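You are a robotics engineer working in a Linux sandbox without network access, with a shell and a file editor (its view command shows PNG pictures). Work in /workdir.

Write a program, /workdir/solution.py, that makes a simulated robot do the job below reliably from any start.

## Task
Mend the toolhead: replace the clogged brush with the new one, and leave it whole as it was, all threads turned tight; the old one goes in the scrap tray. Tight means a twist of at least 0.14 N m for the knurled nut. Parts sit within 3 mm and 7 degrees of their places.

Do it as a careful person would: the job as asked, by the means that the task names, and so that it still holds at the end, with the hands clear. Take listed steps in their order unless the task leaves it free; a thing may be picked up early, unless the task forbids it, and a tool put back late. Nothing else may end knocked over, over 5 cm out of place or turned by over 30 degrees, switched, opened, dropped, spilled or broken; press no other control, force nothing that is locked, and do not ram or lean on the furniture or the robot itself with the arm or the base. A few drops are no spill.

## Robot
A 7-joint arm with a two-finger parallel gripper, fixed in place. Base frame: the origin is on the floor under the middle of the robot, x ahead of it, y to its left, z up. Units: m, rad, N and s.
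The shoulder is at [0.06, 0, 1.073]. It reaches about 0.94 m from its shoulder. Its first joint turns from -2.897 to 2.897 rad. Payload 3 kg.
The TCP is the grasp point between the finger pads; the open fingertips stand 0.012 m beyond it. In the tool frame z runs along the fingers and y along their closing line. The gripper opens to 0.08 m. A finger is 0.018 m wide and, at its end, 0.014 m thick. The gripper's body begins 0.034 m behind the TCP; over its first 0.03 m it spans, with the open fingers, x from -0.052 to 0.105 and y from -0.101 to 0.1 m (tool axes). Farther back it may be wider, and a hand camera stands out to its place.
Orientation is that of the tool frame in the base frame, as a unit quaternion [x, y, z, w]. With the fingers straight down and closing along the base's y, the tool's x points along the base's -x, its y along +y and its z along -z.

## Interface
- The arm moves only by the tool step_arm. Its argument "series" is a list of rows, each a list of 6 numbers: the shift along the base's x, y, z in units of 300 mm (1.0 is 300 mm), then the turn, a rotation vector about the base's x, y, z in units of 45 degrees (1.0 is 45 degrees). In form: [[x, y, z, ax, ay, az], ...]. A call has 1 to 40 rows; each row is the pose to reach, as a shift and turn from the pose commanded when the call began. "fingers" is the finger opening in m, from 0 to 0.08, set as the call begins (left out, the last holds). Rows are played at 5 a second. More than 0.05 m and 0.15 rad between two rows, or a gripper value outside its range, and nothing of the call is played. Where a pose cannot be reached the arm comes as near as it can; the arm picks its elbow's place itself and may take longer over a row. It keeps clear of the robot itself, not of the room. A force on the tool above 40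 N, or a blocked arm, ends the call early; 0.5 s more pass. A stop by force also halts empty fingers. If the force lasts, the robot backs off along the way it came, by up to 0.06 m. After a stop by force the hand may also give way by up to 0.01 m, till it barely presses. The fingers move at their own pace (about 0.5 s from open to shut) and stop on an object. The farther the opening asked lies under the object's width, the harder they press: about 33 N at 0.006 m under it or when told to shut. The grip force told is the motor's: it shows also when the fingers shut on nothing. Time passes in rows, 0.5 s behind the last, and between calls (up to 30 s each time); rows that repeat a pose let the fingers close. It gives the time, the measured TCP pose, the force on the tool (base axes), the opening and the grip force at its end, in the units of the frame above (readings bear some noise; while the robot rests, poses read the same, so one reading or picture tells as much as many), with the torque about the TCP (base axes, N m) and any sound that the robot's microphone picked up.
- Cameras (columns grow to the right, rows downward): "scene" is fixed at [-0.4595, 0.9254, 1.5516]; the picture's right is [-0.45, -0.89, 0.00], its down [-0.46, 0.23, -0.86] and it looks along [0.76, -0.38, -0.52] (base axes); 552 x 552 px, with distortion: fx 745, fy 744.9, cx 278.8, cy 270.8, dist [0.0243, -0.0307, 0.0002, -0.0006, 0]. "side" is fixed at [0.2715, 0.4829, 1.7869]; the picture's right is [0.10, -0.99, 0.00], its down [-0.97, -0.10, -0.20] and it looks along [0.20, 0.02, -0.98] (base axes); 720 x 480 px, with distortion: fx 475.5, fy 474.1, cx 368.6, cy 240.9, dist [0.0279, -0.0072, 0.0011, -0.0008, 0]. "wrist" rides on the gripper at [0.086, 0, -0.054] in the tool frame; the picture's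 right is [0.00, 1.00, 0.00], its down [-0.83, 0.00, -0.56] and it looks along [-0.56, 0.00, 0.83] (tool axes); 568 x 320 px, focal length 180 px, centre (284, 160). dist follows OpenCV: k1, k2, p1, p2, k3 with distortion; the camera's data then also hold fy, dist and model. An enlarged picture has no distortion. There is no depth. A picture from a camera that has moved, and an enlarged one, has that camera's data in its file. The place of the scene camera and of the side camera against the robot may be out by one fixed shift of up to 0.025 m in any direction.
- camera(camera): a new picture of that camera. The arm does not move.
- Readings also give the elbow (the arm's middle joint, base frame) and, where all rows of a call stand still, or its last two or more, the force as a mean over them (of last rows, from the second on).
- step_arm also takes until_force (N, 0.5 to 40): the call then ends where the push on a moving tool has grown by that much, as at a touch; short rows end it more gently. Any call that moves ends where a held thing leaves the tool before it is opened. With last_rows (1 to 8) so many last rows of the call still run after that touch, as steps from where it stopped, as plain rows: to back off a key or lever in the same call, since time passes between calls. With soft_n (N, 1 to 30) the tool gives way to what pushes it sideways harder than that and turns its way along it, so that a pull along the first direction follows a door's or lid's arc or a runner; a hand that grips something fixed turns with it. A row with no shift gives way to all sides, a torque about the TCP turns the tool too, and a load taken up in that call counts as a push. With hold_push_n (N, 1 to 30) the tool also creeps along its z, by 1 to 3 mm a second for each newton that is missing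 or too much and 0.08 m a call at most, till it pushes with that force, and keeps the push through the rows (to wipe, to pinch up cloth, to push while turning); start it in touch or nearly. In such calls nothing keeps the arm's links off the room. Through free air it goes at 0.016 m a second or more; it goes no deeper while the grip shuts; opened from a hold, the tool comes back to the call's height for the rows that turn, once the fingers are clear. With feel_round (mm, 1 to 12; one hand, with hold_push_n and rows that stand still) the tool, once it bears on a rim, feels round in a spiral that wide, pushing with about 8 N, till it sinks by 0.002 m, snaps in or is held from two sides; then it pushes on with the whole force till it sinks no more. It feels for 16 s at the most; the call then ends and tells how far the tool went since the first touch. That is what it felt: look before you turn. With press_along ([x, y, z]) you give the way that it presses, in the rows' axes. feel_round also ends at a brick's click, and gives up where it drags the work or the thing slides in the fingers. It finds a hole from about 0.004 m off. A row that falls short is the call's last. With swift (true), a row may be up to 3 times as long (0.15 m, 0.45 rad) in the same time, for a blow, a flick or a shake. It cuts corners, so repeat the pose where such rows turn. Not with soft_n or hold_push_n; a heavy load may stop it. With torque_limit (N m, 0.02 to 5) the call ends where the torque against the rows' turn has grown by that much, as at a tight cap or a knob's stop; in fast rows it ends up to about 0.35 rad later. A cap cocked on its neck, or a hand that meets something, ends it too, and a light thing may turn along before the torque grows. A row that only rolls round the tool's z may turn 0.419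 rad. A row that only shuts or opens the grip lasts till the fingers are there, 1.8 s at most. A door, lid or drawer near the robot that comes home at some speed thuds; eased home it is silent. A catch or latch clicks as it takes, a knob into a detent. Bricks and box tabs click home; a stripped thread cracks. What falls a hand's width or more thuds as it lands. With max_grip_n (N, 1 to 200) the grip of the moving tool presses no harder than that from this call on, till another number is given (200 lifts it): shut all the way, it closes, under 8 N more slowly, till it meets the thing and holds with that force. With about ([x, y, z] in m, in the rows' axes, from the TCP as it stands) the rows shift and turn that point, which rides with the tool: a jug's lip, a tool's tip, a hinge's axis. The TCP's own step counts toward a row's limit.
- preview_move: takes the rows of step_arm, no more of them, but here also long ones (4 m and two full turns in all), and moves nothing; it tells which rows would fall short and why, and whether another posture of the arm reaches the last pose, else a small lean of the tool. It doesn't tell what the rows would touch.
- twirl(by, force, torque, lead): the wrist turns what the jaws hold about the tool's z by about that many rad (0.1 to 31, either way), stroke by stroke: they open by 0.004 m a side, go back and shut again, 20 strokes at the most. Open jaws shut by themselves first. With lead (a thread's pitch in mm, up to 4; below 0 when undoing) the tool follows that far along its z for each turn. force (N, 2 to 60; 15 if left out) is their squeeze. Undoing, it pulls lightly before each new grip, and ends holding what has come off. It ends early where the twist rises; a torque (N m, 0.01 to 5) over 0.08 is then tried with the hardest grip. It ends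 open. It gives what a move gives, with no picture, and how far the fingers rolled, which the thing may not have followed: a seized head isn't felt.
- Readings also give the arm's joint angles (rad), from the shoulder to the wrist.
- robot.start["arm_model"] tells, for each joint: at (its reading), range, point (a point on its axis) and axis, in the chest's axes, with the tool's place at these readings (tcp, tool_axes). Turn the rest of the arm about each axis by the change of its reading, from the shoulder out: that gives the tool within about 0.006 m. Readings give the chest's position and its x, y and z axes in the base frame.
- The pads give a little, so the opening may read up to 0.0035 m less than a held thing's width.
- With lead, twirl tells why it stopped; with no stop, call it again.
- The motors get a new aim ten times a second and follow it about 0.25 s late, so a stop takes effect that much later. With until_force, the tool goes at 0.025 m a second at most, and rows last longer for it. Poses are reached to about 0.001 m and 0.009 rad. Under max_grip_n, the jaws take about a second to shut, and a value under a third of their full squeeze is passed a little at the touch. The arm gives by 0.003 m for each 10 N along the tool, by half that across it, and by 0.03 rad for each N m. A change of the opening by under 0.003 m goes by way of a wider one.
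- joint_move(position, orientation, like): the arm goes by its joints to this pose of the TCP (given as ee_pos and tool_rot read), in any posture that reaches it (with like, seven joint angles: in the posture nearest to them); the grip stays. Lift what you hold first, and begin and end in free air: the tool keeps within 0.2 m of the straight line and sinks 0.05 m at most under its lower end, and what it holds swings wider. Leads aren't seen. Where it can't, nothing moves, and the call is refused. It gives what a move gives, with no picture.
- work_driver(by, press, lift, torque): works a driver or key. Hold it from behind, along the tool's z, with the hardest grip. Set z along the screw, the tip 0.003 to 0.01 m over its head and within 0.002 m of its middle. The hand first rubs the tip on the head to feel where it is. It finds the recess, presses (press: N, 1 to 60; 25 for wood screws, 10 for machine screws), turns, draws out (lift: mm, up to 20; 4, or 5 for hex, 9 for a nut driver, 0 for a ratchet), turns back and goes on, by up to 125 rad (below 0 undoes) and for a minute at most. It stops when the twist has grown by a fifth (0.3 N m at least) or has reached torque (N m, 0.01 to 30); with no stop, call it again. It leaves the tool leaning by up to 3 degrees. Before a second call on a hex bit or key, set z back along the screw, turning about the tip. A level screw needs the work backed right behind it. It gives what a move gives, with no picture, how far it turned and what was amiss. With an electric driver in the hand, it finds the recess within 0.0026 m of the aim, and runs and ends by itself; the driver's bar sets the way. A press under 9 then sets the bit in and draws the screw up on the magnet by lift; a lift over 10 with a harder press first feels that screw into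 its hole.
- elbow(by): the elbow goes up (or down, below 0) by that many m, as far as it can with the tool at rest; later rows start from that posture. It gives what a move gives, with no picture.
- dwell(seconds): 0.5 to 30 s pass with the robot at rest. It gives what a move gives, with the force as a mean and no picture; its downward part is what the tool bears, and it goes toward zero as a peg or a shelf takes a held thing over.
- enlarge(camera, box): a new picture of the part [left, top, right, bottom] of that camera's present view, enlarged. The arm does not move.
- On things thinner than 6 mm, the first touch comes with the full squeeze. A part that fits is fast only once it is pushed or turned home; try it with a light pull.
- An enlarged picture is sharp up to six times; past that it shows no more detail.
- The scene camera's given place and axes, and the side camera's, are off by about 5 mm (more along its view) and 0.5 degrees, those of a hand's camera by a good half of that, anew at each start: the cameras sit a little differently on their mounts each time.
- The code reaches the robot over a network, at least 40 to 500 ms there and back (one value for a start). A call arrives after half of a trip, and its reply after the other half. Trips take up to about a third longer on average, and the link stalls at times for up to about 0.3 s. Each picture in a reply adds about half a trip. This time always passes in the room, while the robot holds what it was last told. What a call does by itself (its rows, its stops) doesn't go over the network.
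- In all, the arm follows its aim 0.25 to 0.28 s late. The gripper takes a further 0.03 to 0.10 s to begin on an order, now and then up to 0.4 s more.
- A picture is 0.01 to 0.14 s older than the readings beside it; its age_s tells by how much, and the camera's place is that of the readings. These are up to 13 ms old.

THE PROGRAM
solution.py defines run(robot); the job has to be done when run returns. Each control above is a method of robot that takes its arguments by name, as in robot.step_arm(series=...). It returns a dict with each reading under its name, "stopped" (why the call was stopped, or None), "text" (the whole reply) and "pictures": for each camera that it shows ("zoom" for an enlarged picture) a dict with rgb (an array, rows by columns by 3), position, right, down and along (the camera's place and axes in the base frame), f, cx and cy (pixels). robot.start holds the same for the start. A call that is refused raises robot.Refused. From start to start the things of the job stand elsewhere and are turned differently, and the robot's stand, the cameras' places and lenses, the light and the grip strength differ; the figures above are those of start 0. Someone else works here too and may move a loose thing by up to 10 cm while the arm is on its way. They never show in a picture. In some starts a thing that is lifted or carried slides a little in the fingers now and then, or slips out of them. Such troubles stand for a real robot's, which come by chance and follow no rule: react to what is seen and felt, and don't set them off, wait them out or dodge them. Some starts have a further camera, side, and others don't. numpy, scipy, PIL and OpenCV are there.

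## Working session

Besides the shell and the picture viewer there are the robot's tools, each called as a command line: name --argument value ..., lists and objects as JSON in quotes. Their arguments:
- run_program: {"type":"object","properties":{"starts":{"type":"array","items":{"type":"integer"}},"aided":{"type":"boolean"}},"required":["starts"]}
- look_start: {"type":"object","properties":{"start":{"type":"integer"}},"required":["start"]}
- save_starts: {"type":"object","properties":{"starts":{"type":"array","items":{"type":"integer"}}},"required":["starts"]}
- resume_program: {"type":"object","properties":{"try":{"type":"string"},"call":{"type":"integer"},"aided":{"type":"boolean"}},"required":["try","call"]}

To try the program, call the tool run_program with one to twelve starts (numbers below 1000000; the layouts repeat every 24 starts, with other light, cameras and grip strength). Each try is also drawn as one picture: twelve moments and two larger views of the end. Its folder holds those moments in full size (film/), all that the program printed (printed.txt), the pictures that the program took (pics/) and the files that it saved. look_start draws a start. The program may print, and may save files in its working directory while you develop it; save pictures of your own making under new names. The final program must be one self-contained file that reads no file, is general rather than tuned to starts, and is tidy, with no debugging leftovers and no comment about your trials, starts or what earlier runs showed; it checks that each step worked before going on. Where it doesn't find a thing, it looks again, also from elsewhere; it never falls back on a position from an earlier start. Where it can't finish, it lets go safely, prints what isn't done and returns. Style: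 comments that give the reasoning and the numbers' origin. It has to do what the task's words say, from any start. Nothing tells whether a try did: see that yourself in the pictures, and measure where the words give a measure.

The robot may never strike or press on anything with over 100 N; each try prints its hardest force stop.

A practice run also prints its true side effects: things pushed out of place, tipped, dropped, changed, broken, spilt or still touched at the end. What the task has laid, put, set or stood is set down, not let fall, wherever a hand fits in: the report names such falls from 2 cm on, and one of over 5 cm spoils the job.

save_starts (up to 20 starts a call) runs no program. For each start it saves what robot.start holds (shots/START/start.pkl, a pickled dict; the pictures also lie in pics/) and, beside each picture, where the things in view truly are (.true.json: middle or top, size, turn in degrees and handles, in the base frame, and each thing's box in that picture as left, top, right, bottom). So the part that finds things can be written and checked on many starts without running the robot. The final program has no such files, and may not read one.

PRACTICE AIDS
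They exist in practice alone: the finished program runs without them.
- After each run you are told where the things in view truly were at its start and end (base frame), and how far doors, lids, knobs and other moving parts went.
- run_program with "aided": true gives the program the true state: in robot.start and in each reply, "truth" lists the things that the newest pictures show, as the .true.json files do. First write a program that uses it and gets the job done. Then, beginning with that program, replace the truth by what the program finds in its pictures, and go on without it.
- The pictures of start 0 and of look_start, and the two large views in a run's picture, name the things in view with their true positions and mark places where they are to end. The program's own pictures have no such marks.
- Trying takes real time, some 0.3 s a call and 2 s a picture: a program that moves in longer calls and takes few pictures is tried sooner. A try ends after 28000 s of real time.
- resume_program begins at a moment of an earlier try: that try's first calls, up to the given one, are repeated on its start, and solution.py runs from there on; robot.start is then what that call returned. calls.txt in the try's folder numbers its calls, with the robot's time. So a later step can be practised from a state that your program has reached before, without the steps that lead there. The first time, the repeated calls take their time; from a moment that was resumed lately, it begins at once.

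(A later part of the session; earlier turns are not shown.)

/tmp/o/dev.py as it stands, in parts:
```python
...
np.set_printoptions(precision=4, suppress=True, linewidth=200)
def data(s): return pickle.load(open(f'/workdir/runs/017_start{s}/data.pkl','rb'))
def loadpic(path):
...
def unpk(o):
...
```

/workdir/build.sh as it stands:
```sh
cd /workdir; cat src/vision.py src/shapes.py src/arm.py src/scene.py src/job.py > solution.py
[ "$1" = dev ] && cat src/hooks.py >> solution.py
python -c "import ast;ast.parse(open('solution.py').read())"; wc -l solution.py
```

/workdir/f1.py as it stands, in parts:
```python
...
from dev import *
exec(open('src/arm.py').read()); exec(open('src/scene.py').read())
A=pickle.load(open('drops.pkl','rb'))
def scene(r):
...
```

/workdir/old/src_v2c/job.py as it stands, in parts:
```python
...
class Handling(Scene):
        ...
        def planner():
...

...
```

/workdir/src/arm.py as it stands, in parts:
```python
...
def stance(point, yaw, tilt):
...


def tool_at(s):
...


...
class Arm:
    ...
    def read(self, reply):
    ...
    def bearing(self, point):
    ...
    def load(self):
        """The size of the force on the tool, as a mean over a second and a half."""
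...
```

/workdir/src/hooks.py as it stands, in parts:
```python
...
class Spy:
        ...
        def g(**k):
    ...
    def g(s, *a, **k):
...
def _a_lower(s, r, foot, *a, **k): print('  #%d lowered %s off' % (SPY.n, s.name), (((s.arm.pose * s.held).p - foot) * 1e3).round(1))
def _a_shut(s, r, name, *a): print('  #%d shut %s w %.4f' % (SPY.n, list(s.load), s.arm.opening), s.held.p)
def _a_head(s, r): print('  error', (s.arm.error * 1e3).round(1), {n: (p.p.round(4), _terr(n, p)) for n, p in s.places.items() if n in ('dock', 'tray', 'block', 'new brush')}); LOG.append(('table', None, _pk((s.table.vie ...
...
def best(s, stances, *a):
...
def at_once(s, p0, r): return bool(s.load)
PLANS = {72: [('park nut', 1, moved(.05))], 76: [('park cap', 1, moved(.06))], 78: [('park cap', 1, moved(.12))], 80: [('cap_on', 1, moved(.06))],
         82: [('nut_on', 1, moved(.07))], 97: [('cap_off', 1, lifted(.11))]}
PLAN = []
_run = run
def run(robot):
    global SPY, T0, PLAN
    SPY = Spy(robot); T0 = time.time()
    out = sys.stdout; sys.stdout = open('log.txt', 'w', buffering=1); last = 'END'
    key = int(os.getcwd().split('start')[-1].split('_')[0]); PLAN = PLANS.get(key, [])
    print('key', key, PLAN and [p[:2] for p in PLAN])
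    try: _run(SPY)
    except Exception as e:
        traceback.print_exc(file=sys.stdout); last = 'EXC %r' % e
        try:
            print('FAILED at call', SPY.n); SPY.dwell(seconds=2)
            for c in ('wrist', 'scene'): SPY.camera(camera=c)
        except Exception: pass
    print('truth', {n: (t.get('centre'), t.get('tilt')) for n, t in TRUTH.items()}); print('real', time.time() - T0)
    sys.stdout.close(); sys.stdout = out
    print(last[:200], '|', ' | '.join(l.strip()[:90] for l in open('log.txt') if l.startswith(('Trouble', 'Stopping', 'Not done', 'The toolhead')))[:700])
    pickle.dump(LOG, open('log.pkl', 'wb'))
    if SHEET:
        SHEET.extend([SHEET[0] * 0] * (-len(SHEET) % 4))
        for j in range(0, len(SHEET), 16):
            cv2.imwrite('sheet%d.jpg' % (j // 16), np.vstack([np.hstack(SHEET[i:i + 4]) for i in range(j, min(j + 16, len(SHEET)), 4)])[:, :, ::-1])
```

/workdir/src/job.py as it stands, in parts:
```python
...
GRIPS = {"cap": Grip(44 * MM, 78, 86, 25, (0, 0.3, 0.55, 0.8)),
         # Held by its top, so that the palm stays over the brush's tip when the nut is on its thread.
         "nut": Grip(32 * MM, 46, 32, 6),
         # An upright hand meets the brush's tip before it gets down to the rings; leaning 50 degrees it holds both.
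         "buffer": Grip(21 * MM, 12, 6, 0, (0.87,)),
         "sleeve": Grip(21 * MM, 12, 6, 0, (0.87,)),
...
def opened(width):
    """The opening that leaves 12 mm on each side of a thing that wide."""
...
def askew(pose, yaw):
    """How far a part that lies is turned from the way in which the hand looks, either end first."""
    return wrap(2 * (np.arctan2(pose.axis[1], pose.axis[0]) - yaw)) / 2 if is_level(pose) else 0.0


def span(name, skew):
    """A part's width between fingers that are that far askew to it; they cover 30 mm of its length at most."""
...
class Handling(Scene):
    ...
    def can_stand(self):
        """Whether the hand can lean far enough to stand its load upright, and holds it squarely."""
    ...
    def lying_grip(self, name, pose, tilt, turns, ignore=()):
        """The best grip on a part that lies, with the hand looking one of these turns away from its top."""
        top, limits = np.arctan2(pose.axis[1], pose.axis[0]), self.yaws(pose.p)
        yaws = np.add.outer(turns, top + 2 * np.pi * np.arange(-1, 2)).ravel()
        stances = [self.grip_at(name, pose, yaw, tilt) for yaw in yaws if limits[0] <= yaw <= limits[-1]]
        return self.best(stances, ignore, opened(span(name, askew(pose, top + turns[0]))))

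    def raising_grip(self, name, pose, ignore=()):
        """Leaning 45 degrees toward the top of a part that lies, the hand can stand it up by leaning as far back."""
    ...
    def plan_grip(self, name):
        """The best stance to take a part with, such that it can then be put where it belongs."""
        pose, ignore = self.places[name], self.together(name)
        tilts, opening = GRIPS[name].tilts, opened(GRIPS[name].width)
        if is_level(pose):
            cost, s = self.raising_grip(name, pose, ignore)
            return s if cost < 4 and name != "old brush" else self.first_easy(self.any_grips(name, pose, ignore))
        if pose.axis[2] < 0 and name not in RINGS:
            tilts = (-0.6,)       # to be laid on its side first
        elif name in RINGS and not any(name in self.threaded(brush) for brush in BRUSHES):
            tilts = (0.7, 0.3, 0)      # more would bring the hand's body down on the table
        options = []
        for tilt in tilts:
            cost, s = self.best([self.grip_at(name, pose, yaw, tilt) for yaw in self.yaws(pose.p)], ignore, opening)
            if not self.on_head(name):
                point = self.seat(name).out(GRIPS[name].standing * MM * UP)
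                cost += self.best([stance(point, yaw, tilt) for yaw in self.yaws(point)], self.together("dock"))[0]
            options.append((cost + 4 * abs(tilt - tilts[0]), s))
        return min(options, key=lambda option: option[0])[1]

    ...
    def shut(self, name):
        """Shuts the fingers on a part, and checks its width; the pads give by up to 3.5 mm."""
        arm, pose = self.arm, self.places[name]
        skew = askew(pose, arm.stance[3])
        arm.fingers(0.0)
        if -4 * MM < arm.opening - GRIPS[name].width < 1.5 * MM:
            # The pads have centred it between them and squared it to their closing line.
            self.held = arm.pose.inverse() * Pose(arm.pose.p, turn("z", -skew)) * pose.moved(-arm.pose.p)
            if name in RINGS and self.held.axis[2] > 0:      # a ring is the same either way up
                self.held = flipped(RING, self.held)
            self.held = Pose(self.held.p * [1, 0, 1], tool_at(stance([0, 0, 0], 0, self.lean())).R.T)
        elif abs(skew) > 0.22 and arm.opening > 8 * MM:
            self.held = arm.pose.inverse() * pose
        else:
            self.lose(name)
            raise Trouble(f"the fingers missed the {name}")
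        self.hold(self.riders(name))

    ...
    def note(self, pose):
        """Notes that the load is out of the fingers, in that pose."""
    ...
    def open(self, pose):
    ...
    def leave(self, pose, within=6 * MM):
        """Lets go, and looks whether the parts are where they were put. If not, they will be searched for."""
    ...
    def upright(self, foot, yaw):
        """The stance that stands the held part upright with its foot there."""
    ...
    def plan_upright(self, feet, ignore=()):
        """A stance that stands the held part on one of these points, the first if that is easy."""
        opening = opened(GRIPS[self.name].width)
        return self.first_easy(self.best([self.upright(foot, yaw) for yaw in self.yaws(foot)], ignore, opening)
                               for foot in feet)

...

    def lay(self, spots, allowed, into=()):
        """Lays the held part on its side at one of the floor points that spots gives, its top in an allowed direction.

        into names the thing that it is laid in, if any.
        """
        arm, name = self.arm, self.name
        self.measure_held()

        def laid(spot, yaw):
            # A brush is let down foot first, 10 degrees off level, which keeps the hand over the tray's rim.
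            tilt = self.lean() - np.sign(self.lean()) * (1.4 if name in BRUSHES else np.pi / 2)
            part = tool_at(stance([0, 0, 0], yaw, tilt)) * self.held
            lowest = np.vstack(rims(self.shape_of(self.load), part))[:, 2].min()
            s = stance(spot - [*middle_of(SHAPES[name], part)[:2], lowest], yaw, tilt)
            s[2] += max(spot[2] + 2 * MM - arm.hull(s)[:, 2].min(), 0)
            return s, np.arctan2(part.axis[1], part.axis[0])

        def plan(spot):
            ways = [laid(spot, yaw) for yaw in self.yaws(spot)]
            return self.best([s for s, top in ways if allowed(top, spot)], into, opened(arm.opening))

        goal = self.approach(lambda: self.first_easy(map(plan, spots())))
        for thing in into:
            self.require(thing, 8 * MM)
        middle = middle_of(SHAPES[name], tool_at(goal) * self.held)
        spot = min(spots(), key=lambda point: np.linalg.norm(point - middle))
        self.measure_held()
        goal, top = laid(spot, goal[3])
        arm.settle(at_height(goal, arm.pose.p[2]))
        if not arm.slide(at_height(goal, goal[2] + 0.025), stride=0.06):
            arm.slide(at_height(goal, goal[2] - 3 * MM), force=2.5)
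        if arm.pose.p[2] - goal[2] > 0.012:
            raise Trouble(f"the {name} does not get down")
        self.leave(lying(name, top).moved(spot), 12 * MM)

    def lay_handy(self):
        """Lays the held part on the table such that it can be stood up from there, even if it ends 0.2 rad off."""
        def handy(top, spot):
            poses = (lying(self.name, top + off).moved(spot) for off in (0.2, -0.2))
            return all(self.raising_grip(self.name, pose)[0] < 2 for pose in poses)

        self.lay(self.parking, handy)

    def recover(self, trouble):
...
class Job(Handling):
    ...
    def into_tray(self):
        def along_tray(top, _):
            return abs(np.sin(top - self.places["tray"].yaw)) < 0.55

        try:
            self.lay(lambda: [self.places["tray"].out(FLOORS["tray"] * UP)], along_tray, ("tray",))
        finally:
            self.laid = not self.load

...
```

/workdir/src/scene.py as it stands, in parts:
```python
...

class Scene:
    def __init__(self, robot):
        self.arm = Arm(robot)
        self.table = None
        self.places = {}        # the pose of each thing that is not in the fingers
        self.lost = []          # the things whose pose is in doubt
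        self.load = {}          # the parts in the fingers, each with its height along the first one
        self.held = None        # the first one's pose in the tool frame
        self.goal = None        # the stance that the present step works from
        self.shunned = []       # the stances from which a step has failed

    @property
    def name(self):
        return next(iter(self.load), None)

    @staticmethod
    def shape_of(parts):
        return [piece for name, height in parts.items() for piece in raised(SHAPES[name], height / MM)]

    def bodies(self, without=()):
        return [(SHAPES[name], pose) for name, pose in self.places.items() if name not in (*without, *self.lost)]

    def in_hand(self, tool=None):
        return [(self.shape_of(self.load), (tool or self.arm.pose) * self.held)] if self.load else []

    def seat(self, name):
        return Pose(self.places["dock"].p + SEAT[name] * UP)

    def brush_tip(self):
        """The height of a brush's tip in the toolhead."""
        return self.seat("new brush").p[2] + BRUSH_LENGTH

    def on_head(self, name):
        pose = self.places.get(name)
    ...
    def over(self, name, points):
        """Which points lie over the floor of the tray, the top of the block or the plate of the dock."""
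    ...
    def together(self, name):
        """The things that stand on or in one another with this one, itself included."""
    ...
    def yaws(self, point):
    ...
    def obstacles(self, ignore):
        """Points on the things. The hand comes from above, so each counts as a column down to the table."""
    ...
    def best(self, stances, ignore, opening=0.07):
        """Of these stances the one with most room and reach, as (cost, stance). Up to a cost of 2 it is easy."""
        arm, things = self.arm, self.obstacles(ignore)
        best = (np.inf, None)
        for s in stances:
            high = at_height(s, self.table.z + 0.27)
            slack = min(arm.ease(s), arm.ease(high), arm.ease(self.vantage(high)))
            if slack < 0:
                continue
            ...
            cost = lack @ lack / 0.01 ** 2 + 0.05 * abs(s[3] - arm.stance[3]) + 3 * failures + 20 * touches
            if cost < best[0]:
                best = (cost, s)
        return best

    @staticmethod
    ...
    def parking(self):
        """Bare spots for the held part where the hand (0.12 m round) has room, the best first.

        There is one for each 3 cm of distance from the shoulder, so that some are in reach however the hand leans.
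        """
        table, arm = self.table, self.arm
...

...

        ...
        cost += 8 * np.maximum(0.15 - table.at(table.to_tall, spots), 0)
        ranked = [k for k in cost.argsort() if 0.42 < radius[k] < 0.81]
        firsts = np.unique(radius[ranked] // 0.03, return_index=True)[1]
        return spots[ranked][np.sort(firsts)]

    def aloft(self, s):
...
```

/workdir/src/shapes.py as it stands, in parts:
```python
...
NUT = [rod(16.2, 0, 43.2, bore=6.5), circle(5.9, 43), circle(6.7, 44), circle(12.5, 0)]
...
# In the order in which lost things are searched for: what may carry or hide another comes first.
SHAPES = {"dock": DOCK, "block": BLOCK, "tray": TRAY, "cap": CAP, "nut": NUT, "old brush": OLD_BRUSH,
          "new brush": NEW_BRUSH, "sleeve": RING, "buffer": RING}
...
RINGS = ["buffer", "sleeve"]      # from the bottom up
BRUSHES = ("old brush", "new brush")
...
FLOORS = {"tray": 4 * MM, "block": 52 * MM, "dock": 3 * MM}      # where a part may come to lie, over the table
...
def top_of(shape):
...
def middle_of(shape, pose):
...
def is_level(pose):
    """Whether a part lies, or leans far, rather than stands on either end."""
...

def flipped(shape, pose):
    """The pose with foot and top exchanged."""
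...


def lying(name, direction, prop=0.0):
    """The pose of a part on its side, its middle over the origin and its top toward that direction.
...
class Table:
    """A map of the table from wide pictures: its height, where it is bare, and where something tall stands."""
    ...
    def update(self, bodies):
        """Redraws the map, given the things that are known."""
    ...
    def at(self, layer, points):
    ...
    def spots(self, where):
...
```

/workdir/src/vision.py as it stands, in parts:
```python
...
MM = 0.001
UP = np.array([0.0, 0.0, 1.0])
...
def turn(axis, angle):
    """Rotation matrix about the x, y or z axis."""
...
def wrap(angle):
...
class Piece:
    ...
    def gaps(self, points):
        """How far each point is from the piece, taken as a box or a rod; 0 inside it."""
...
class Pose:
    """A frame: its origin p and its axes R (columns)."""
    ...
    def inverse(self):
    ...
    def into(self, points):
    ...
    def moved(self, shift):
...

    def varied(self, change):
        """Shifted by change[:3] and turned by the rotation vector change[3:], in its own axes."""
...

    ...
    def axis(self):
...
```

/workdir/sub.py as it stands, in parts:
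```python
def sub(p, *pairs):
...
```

```bash
cd /workdir && cat > /tmp/m3.py <<'E'
import sys,re,glob,time; sys.path.insert(0,'/workdir')
from dev import *
for f in ('arm','scene','job'): exec(open('src/%s.py'%f).read())
T=pickle.load(open('tables.pkl','rb'))
rng=np.random.default_rng(int(sys.argv[1])); names=sys.argv[3:] ; N=int(sys.argv[2])
class Got(Exception): pass
res={}
for run,e in list(T.items())[int(sys.argv[1])%2::2]:
    views,z,sh,places=unpk(e[2]); t=Table.__new__(Table); t.views,t.foot=views,np.array(sh[:2]); line=np.arange(-1.2,1.2,t.CELL); t.corner=t.foot-1.2; t.xy=np.dstack(np.meshgrid(line,line,indexing='ij'))+t.foot
    t.z=z; t.update([(SHAPES[n],p) for n,p in places.items()])
    j=Job.__new__(Job); a=j.arm=Arm.__new__(Arm); a.shoulder=np.array(sh); a.opening=.04; a.gripped=None
    j.table=t; j.places=dict(places); j.lost=[]; j.load={}; j.shunned=[]
    a.stance=stance(places['dock'].p+.3*UP,a.bearing(places['dock'].p)+1,0); a.pose=tool_at(a.stance)
    j.load={'cap':0}; del j.places['cap']; capspot=j.parking()[0]; j.load={}; j.places['cap']=Pose(capspot)
    base=dict(j.places); j.measure_held=lambda: None
    def approach(planner): raise Got(planner())
    j.approach=approach
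    for name in names:
      for k in range(N):
        j.places=dict(base); j.load={}
        if name in RINGS+['old brush']: j.places['nut']=Pose(capspot+[0,0,0]); 
        while 1:
            c=places['dock'].p+rng.random()*((capspot if name=='cap' else places['block'].p)-places['dock'].p)+np.r_[rng.normal(0,.1,2),0]
            c[2]=z; P=lying(name,rng.random()*2*np.pi).moved(c)
            if name in RINGS and rng.random()<.6: P=Pose(c)
            if name=='nut' and rng.random()<.2: P=flipped(NUT,Pose(c))
            pts=P.into(j.obstacles([name]))
            if t.at(t.to_edge,c)>.02 and t.at(t.to_tall,c)>.03 and min(p.gaps(pts).min() for p in SHAPES[name])>0 and not any(j.over(n,c) for n in FLOORS): break
        j.places[name]=P; r=np.hypot(*(c-sh)[:2]); path=[]; t0=time.process_time()
        for it in range(4):
            pose=j.places[name]; s=j.plan_grip(name)
            if s is None: path.append('NONE'); break
            sk=askew(pose,s[3]); cost=j.best([s],j.together(name),opened(span(name,sk)))[0]
            path.append('%s(t%.2f k%.2f c%.1f)'%('TOUCH' if cost>20 else 'g',s[4],sk,cost))
            if cost>20: break
            a.stance=s; a.pose=tool_at(s); w=GRIPS[name].width-MM if abs(sk)<.5 or name in BRUSHES else top_of(SHAPES[name])
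            def fingers(o): a.opening=w
            a.fingers=fingers; j.shut(name)
            if j.can_stand() or name=='old brush': path.append('OK'); break
            try: j.lay_handy()
            except Got as g: goal=g.args[0]
            if goal is None: path.append('NOLAY'); break
            path.append('lay c%.1f'%j.best([goal],(),opened(a.opening))[0])
            part=tool_at(goal)*j.held; m=middle_of(SHAPES[name],part); a.stance=goal
            j.note(lying(name,np.arctan2(part.axis[1],part.axis[0])).moved([m[0],m[1],z]))
        else: path.append('LOOP')
        key=(name,path[-1][:4],len(path)); res.setdefault(key,[]).append(round(float(r),2))
        if path[-1]!='OK' and r<.9 or len(path)>4 or any(float(x)>3 for x in re.findall(r'lay c([\d.]+)',' '.join(path))): print(run[4:],name,'r %.2f'%r,'rel %.1f'%askew(P,a.bearing(c)),path,'%.1fs'%(time.process_time()-t0),flush=True)
for k in sorted(res): print(k,len(res[k]),sorted(res[k])[-8:] if k[1]=='OK' else sorted(res[k]))
E
(python /tmp/m3.py 0 8 cap nut buffer > /tmp/m3a.txt 2>&1 &) ; timeout 570 python /tmp/m3.py 1 8 cap nut "new brush" ; cat /tmp/m3a.txt
```

```text
start27 nut r 0.69 rel 1.0 ['TOUCH(t-0.25 k0.00 c29.6)'] 1.3s
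start27 new brush r 0.68 rel -0.0 ['TOUCH(t0.50 k0.00 c29.8)'] 0.8s
start27 new brush r 0.73 rel 1.1 ['TOUCH(t-0.25 k0.90 c29.8)'] 0.8s
start29 cap r 0.66 rel 0.4 ['TOUCH(t0.00 k0.00 c29.2)'] 0.2s
start29 nut r 0.84 rel -0.9 ['TOUCH(t0.80 k0.00 c31.3)'] 0.6s
start31 cap r 0.87 rel -1.3 ['NONE'] 0.2s
start31 nut r 0.83 rel -0.2 ['TOUCH(t0.80 k0.00 c30.0)'] 0.5s
start31 nut r 0.81 rel 0.5 ['TOUCH(t0.80 k0.45 c29.8)'] 0.5s
start31 nut r 0.75 rel 0.1 ['TOUCH(t-0.25 k-0.45 c29.1)'] 0.8s
start31 new brush r 0.87 rel 1.5 ['NONE'] 0.2s
start33 cap r 0.58 rel 1.0 ['TOUCH(t0.50 k-0.45 c28.5)'] 0.6s
start33 nut r 0.68 rel 1.3 ['g(t-0.25 k-1.40 c6.3)', 'lay c29.2', 'g(t0.80 k0.00 c0.8)', 'OK'] 5.0s
start35 cap r 0.84 rel 0.3 ['TOUCH(t0.80 k0.45 c29.2)'] 0.3s
start35 cap r 0.86 rel -0.1 ['TOUCH(t0.80 k0.00 c29.1)'] 0.2s
start35 cap r 0.83 rel 1.1 ['NONE'] 0.2s
start35 nut r 0.56 rel 0.0 ['g(t-0.60 k0.00 c0.0)', 'lay c6.1', 'g(t0.80 k0.00 c0.9)', 'OK'] 4.1s
start35 nut r 0.80 rel -1.2 ['TOUCH(t-0.25 k-0.45 c29.7)'] 0.5s
start35 nut r 0.71 rel 0.0 ['g(t-0.60 k0.00 c1.5)', 'lay c6.1', 'g(t0.80 k0.00 c0.9)', 'OK'] 4.6s
start35 new brush r 0.67 rel 1.5 ['TOUCH(t0.50 k0.00 c29.7)'] 0.9s
start35 new brush r 0.85 rel 1.3 ['TOUCH(t0.80 k-0.90 c32.1)'] 0.3s
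start35 new brush r 0.81 rel -1.1 ['TOUCH(t0.80 k0.00 c29.9)'] 0.6s
start35 new brush r 0.82 rel -0.7 ['TOUCH(t0.50 k0.00 c29.8)'] 0.6s
start35 new brush r 0.82 rel -1.0 ['TOUCH(t0.50 k-0.45 c29.8)'] 0.5s
start50 new brush r 0.80 rel 0.5 ['TOUCH(t-0.25 k0.90 c30.9)'] 0.2s
start50 new brush r 0.72 rel -1.0 ['TOUCH(t0.50 k0.00 c29.7)'] 0.5s
('cap', 'NONE', 1) 3 [0.83, 0.87, 0.94]
('cap', 'OK', 2) 8 [0.51, 0.61, 0.62, 0.67, 0.73, 0.75, 0.76, 0.8]
('cap', 'OK', 4) 33 [0.76, 0.77, 0.79, 0.79, 0.81, 0.83, 0.84, 0.85]
('cap', 'TOUC', 1) 4 [0.58, 0.66, 0.84, 0.86]
('new brush', 'NONE', 1) 3 [0.87, 0.9, 0.99]
('new brush', 'OK', 2) 8 [0.52, 0.57, 0.64, 0.66, 0.69, 0.7, 0.74, 0.77]
('new brush', 'OK', 4) 28 [0.74, 0.74, 0.75, 0.76, 0.77, 0.78, 0.79, 0.8]
('new brush', 'TOUC', 1) 9 [0.67, 0.68, 0.72, 0.73, 0.8, 0.81, 0.82, 0.82, 0.85]
('nut', 'NONE', 1) 4 [0.91, 0.91, 0.93, 0.98]
('nut', 'OK', 2) 4 [0.57, 0.63, 0.67, 0.8]
('nut', 'OK', 4) 34 [0.77, 0.78, 0.79, 0.79, 0.82, 0.82, 0.85, 0.87]
('nut', 'TOUC', 1) 6 [0.69, 0.75, 0.8, 0.81, 0.83, 0.84]
start24 nut r 0.57 rel -0.8 ['TOUCH(t0.00 k0.00 c29.3)'] 0.8s
start24 buffer r 0.62 rel -1.6 ['TOUCH(t0.50 k0.00 c29.7)'] 1.6s
start24 buffer r 0.65 rel -1.5 ['TOUCH(t-0.25 k0.00 c29.8)'] 1.4s
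start24 buffer r 0.57 rel 0.0 ['TOUCH(t0.70 k0.00 c29.8)'] 2.4s
start24 buffer r 0.63 rel 0.0 ['TOUCH(t0.70 k0.00 c29.8)'] 2.3s
start28 cap r 0.86 rel 0.9 ['NONE'] 0.1s
start28 nut r 0.70 rel -0.9 ['g(t0.00 k-0.90 c0.5)', 'lay c30.6', 'g(t0.80 k0.00 c0.8)', 'OK'] 4.3s
start28 nut r 0.87 rel 1.1 ['TOUCH(t0.80 k1.40 c33.3)'] 0.3s
start28 nut r 0.79 rel 0.0 ['TOUCH(t-0.60 k0.00 c29.1)'] 0.4s
start28 nut r 0.78 rel 0.0 ['g(t-0.60 k0.00 c0.3)', 'NOLAY'] 3.4s
start28 nut r 0.86 rel 0.0 ['TOUCH(t-0.60 k0.00 c29.1)'] 0.3s
start28 buffer r 0.85 rel 0.3 ['TOUCH(t0.80 k0.45 c30.1)'] 0.4s
start28 buffer r 0.81 rel 0.7 ['TOUCH(t-0.25 k0.45 c30.0)'] 0.6s
start28 buffer r 0.80 rel -1.2 ['TOUCH(t0.80 k0.00 c29.8)'] 0.4s
start28 buffer r 0.88 rel 0.0 ['TOUCH(t0.70 k0.00 c34.2)'] 0.4s
start30 cap r 0.87 rel -0.6 ['TOUCH(t0.80 k0.00 c29.1)'] 0.4s
start30 cap r 0.90 rel 0.3 ['TOUCH(t0.80 k0.45 c29.9)'] 0.2s
start30 cap r 0.80 rel -1.3 ['g(t0.25 k-0.45 c6.8)', 'lay c29.2', 'g(t0.80 k0.00 c0.2)', 'OK'] 3.1s
start30 cap r 0.83 rel 1.0 ['NONE'] 0.2s
start30 cap r 0.76 rel -0.7 ['g(t-0.25 k0.00 c7.3)', 'lay c6.9', 'g(t0.80 k0.00 c0.2)', 'OK'] 2.9s
start30 cap r 0.87 rel 1.3 ['NONE'] 0.1s
start30 nut r 0.86 rel 0.2 ['TOUCH(t0.80 k0.45 c30.1)'] 0.4s
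start30 nut r 0.84 rel -1.2 ['TOUCH(t0.80 k-0.45 c29.9)'] 0.3s
start30 nut r 0.75 rel 0.8 ['g(t-0.25 k-0.90 c0.7)', 'lay c4.2', 'g(t0.80 k0.00 c0.8)', 'OK'] 4.3s
start30 nut r 0.84 rel 0.6 ['TOUCH(t0.80 k0.90 c29.8)'] 0.4s
start30 nut r 0.87 rel 0.9 ['TOUCH(t0.80 k0.90 c30.9)'] 0.4s
start30 nut r 0.68 rel 0.0 ['g(t-0.60 k0.00 c0.1)', 'lay c31.2', 'g(t0.80 k0.00 c0.9)', 'OK'] 4.2s
start30 buffer r 0.82 rel 0.7 ['TOUCH(t0.50 k0.90 c29.8)'] 0.5s
start30 buffer r 0.89 rel 0.0 ['NONE'] 0.7s
start30 buffer r 0.84 rel -0.7 ['TOUCH(t0.80 k0.00 c29.8)'] 0.5s
start30 buffer r 0.81 rel 0.0 ['TOUCH(t0.70 k0.00 c29.7)'] 1.0s
start30 buffer r 0.88 rel 0.5 ['TOUCH(t0.80 k0.45 c31.8)'] 0.4s
start30 buffer r 0.85 rel 0.9 ['TOUCH(t0.80 k0.90 c29.8)'] 0.4s
start32 nut r 0.77 rel 0.0 ['g(t-0.60 k0.00 c3.1)', 'lay c5.8', 'g(t0.80 k0.00 c0.9)', 'OK'] 8.7s
start32 nut r 0.55 rel 0.0 ['g(t-0.60 k0.00 c0.0)', 'lay c5.9', 'g(t0.80 k0.00 c0.9)', 'OK'] 6.3s
start32 buffer r 0.90 rel 0.0 ['NONE'] 0.5s
start34 nut r 0.68 rel 0.0 ['g(t-0.60 k0.00 c5.9)', 'lay c6.2', 'g(t0.80 k0.00 c0.9)', 'OK'] 5.5s
start34 nut r 0.50 rel 0.0 ['g(t-0.60 k0.00 c0.2)', 'lay c6.2', 'g(t0.80 k0.00 c0.9)', 'OK'] 6.3s
start34 nut r 0.62 rel -0.1 ['g(t-0.25 k1.40 c8.5)', 'NOLAY'] 6.6s
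start34 buffer r 0.54 rel 0.0 ['TOUCH(t0.70 k0.00 c29.7)'] 1.3s
start49 cap r 0.82 rel -0.6 ['TOUCH(t0.25 k0.00 c29.1)'] 0.4s
start49 buffer r 0.84 rel 0.0 ['TOUCH(t0.70 k0.00 c29.7)'] 0.5s
('buffer', 'NONE', 1) 3 [0.89, 0.9, 1.01]
('buffer', 'OK', 2) 25 [0.74, 0.75, 0.76, 0.79, 0.79, 0.82, 0.84, 0.87]
('buffer', 'OK', 4) 5 [0.49, 0.53, 0.63, 0.64, 0.65]
('buffer', 'TOUC', 1) 15 [0.54, 0.57, 0.62, 0.63, 0.65, 0.8, 0.81, 0.81, 0.82, 0.84, 0.84, 0.85, 0.85, 0.88, 0.88]
('cap', 'NONE', 1) 5 [0.83, 0.86, 0.87, 0.92, 0.92]
('cap', 'OK', 2) 6 [0.55, 0.56, 0.65, 0.65, 0.67, 0.77]
('cap', 'OK', 4) 34 [0.76, 0.76, 0.77, 0.77, 0.77, 0.8, 0.81, 0.84]
('cap', 'TOUC', 1) 3 [0.82, 0.87, 0.9]
('nut', 'NOLA', 2) 2 [0.62, 0.78]
('nut', 'NONE', 1) 1 [0.96]
('nut', 'OK', 2) 3 [0.59, 0.7, 0.71]
('nut', 'OK', 4) 34 [0.73, 0.74, 0.75, 0.76, 0.77, 0.79, 0.8, 0.8]
('nut', 'TOUC', 1) 8 [0.57, 0.79, 0.84, 0.84, 0.86, 0.86, 0.87, 0.87]
```

```bash
cd /workdir && python - <<'E'
from sub import sub
sub('src/scene.py',
('''        """Bare spots for the held part where the hand (0.12 m round) has room, the best first.

        There is one for each 3 cm of distance from the shoulder, so that some are in reach however the hand leans.
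        """''','''        """Bare spots for the held part where the hand (0.12 m round) has room: the best first, 6 cm or more apart."""'''),
('''        ranked = [k for k in cost.argsort() if 0.42 < radius[k] < 0.81]
        firsts = np.unique(radius[ranked] // 0.03, return_index=True)[1]
        return spots[ranked][np.sort(firsts)]
''','''        rest, chosen = spots[[k for k in cost.argsort() if 0.42 < radius[k] < 0.81]], []
        while len(rest) and len(chosen) < 30:
            chosen.append(rest[0])
            rest = rest[np.linalg.norm(rest - rest[0], axis=1) > 0.06]
        return chosen
'''))
sub('src/job.py',
('''    def lay(self, spots, allowed, into=()):
        """Lays the held part on its side at one of the floor points that spots gives, its top in an allowed direction.

        into names the thing that it is laid in, if any.
        """''','''    def lay(self, spots, drawback, into=()):
        """Lays the held part on its side at one of the floor points that spots gives.

        drawback gives the cost of its lying in a pose. into names the thing that it is laid in, if any.
        """'''),
('''            return s, np.arctan2(part.axis[1], part.axis[0])

        def plan(spot):
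            ways = [laid(spot, yaw) for yaw in self.yaws(spot)]
            return self.best([s for s, top in ways if allowed(top, spot)], into, opened(arm.opening))

        goal = self.approach(lambda: self.first_easy(map(plan, spots())))
''','''            return s, lying(name, direction_of(part)).moved(spot)

        def plan(spot):
            ways = [laid(spot, yaw) for yaw in self.yaws(spot)]
            return cheapest((self.best([s], into, opened(arm.opening))[0] + drawback(pose), s) for s, pose in ways)

        goal = self.approach(lambda: first_easy(map(plan, spots())))
'''),
('goal, top = laid(spot, goal[3])','goal, pose = laid(spot, goal[3])'),
('self.leave(lying(name, top).moved(spot), 12 * MM)','self.leave(pose, 12 * MM)'),
('''        """Lays the held part on the table such that it can be stood up from there, even if it ends 0.2 rad off."""
        def handy(top, spot):
            poses = (lying(self.name, top + off).moved(spot) for off in (0.2, -0.2))
            return all(self.raising_grip(self.name, pose)[0] < 2 for pose in poses)

        self.lay(self.parking, handy)
''','''        """Lays the held part on the table such that it can be stood up from there, even if it ends 0.2 rad off."""
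        def drawback(pose):      # a grip that low costs 1 anywhere
            return max(self.raising_grip(self.name, pose.turned(off, pose.p))[0] for off in (0.2, -0.2)) - 1

        self.lay(self.parking, drawback)
'''),
('''        def along_tray(top, _):
            return abs(np.sin(top - self.places["tray"].yaw)) < 0.55
''','''        def drawback(pose):      # more than 33 degrees across the tray, it would lie on the rim
            return 0 if abs(askew(pose, self.places["tray"].yaw)) < 0.58 else np.inf
'''),
('along_tray, ("tray",))','drawback, ("tray",))'),
('arm.pose.inverse() * Pose(arm.pose.p, turn("z", -skew)) * pose.moved(-arm.pose.p)','arm.pose.inverse() * pose.turned(-skew, arm.pose.p)'),
('wrap(2 * (np.arctan2(pose.axis[1], pose.axis[0]) - yaw)) / 2 if','wrap(2 * (direction_of(pose) - yaw)) / 2 if'),
('top, limits = np.arctan2(pose.axis[1], pose.axis[0]), self.yaws(pose.p)','top, limits = direction_of(pose), self.yaws(pose.p)'),
('else self.first_easy(self.any_grips','else first_easy(self.any_grips'),
('''        return self.first_easy(self.best([self.upright(foot, yaw) for yaw in self.yaws(foot)], ignore, opening)
                               for foot in feet)''','''        return first_easy(self.best([self.upright(foot, yaw) for yaw in self.yaws(foot)], ignore, opening)
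                          for foot in feet)'''),
('return min(options, key=lambda option: option[0])[1]','return cheapest(options)[1]'))
sub('src/scene.py',
('''    @staticmethod
    def first_easy(plans):
        """Of these (cost, stance), the first stance that is easy, or else the easiest."""
        tried = [(np.inf, None)]
        for cost, s in plans:
            if cost < 2:
                return s
            tried.append((cost, s))
        return min(tried, key=lambda plan: plan[0])[1]

''',''),
('''class Scene:
''','''def cheapest(plans):
    """Of these plans, each (cost, stance), the one of least cost. Its stance is None if none can be done."""
    return min([(np.inf, None), *plans], key=lambda plan: plan[0])


def first_easy(plans):
    """The stance of the first plan that is easy, at a cost under 2, or else of the cheapest."""
    tried = []
    for plan in plans:
        tried.append(plan)
        if plan[0] < 2:
            break
    return cheapest(tried)[1]


class Scene:
'''),
('''as (cost, stance). Up to a cost of 2 it is easy."""
        arm, things = self.arm, self.obstacles(ignore)
        best = (np.inf, None)
''','''as (cost, stance)."""
        arm, things, plans = self.arm, self.obstacles(ignore), []
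'''),
('''            if cost < best[0]:
                best = (cost, s)
        return best
''','''            plans.append((cost, s))
        return cheapest(plans)
'''))
sub('src/vision.py',
('''    def varied(self, change):''','''    def turned(self, yaw, point):
        """Turned about the plumb line through that point."""
        return Pose(point, turn("z", yaw)) * self.moved(-point)

    def varied(self, change):'''))
sub('src/shapes.py',
('''def flipped(shape, pose):''','''def direction_of(pose):
    """The way in which the top of a part that lies points."""
    return np.arctan2(pose.axis[1], pose.axis[0])


def flipped(shape, pose):'''))
E
sed -i 's/ or len(path)>4 or/ and "TOUCH" not in path[0] and "NONE" not in path[0] or len(path)>4 or/' /tmp/m3.py
(python /tmp/m3.py 0 7 cap nut > /tmp/m3a.txt 2>&1 &) ; timeout 570 python /tmp/m3.py 1 7 nut cap ; cat /tmp/m3a.txt
```

```text
start27 nut r 0.69 rel 0.0 ['g(t-0.60 k0.00 c4.3)', 'lay c3.5', 'g(t0.80 k0.00 c0.9)', 'OK'] 36.7s
start27 nut r 0.72 rel 0.0 ['g(t-0.60 k0.00 c9.8)', 'lay c3.6', 'g(t0.80 k0.00 c0.9)', 'OK'] 36.4s
start31 nut r 0.71 rel 0.0 ['g(t-0.60 k0.00 c7.1)', 'lay c6.5', 'g(t0.80 k0.00 c0.9)', 'OK'] 33.8s
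start31 nut r 0.67 rel 0.0 ['g(t-0.60 k0.00 c0.1)', 'lay c6.5', 'g(t0.80 k0.00 c0.9)', 'OK'] 38.6s
start33 cap r 0.83 rel -1.5 ['g(t0.80 k-0.45 c0.9)', 'lay c7.0', 'g(t0.80 k0.00 c0.2)', 'OK'] 23.8s
('cap', 'NONE', 1) 3 [0.82, 0.83, 0.9]
('cap', 'OK', 2) 6 [0.56, 0.63, 0.66, 0.76, 0.77, 0.78]
('cap', 'OK', 4) 31 [0.75, 0.76, 0.77, 0.78, 0.78, 0.79, 0.8, 0.83]
('cap', 'TOUC', 1) 2 [0.82, 0.87]
('nut', 'NONE', 1) 1 [0.9]
('nut', 'OK', 4) 28 [0.72, 0.73, 0.75, 0.75, 0.76, 0.76, 0.79, 0.8]
('nut', 'TOUC', 1) 13 [0.66, 0.69, 0.72, 0.73, 0.79, 0.8, 0.8, 0.81, 0.81, 0.85, 0.85, 0.86, 0.88]
start28 nut r 0.75 rel 0.0 ['g(t-0.60 k0.00 c1.0)', 'lay c4.4', 'g(t0.80 k0.00 c3.9)', 'OK'] 35.3s
start30 nut r 0.84 rel 0.0 ['g(t-0.60 k0.00 c0.1)', 'lay c4.6', 'g(t0.50 k0.00 c1.9)', 'lay c7.5', 'g(t0.80 k0.00 c0.9)', 'OK'] 58.0s
start30 nut r 0.72 rel 0.0 ['g(t-0.60 k0.00 c1.3)', 'lay c4.6', 'g(t0.50 k0.00 c1.9)', 'lay c7.5', 'g(t0.80 k0.00 c0.9)', 'OK'] 53.6s
start32 nut r 0.76 rel 0.0 ['g(t-0.60 k0.00 c0.1)', 'lay c2.6', 'g(t0.00 k0.00 c0.3)', 'lay c0.4', 'g(t0.80 k0.00 c0.9)', 'OK'] 37.1s
start32 nut r 0.72 rel 0.0 ['g(t-0.60 k0.00 c0.2)', 'lay c2.6', 'g(t0.00 k0.00 c0.3)', 'lay c0.4', 'g(t0.80 k0.00 c0.9)', 'OK'] 37.7s
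```

```bash
cd /workdir && python - <<'E'
s=open('src/hooks.py').read()
i=s.index('PLANS = {'); j=s.index('PLAN = []')
s=s[:i]+"""PLANS = {96: [('cap_on', 1, moved(.03))], 99: [('park cap', 1, moved(.2))], 100: [('cap_on', 1, moved(.04))], 101: [('park nut', 1, moved(.09))],
         102: [('nut_on', 1, moved(.04))], 103: [('nut_on', 1, moved(.06))], 104: [('rings_on', 1, moved(.12))], 105: [('brush_in', 1, moved(.07))],
         106: [('into_tray', 1, moved(.1))], 107: [('park cap', 1, moved(.22))], 121: [('park nut', 1, moved(.1))], 122: [('rings_on', 1, moved(.09))]}
FORCE = {96: .45, 99: .45, 101: .9, 102: 1.4, 103: .45, 105: .9, 106: .9, 121: 1.4}
_plan_grip = Handling.plan_grip
def plan_grip(s, name):
    pose, skew = s.places[name], FORCE.get(STATE['key'])
    if skew and is_level(pose) and STATE['count'].get('take ' + name, 0) <= STATE.setdefault('forced', STATE['count'].get('take ' + name, 0)):
        r = first_easy(s.lying_grip(name, pose, tilt, [skew, -skew, np.pi + skew, np.pi - skew], s.together(name)) for tilt in ((0.8, 0.5, 0) if STATE['key'] % 2 else (0, .5)))
        print('     forced askew', r)
        if r is not None: return r
    return _plan_grip(s, name)
Handling.plan_grip = plan_grip
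"""+s[j:]
s=s.replace("PLAN = PLANS.get(key, [])","PLAN = PLANS.get(key, []); STATE['key'] = key")
s=s.replace("(SPY.n, list(s.load), s.arm.opening), s.held.p)","(SPY.n, list(s.load), s.arm.opening), s.held.p, s.held.axis.round(2))")
open('src/hooks.py','w').write(s)
E
bash build.sh dev
```

```text
2089 solution.py
```

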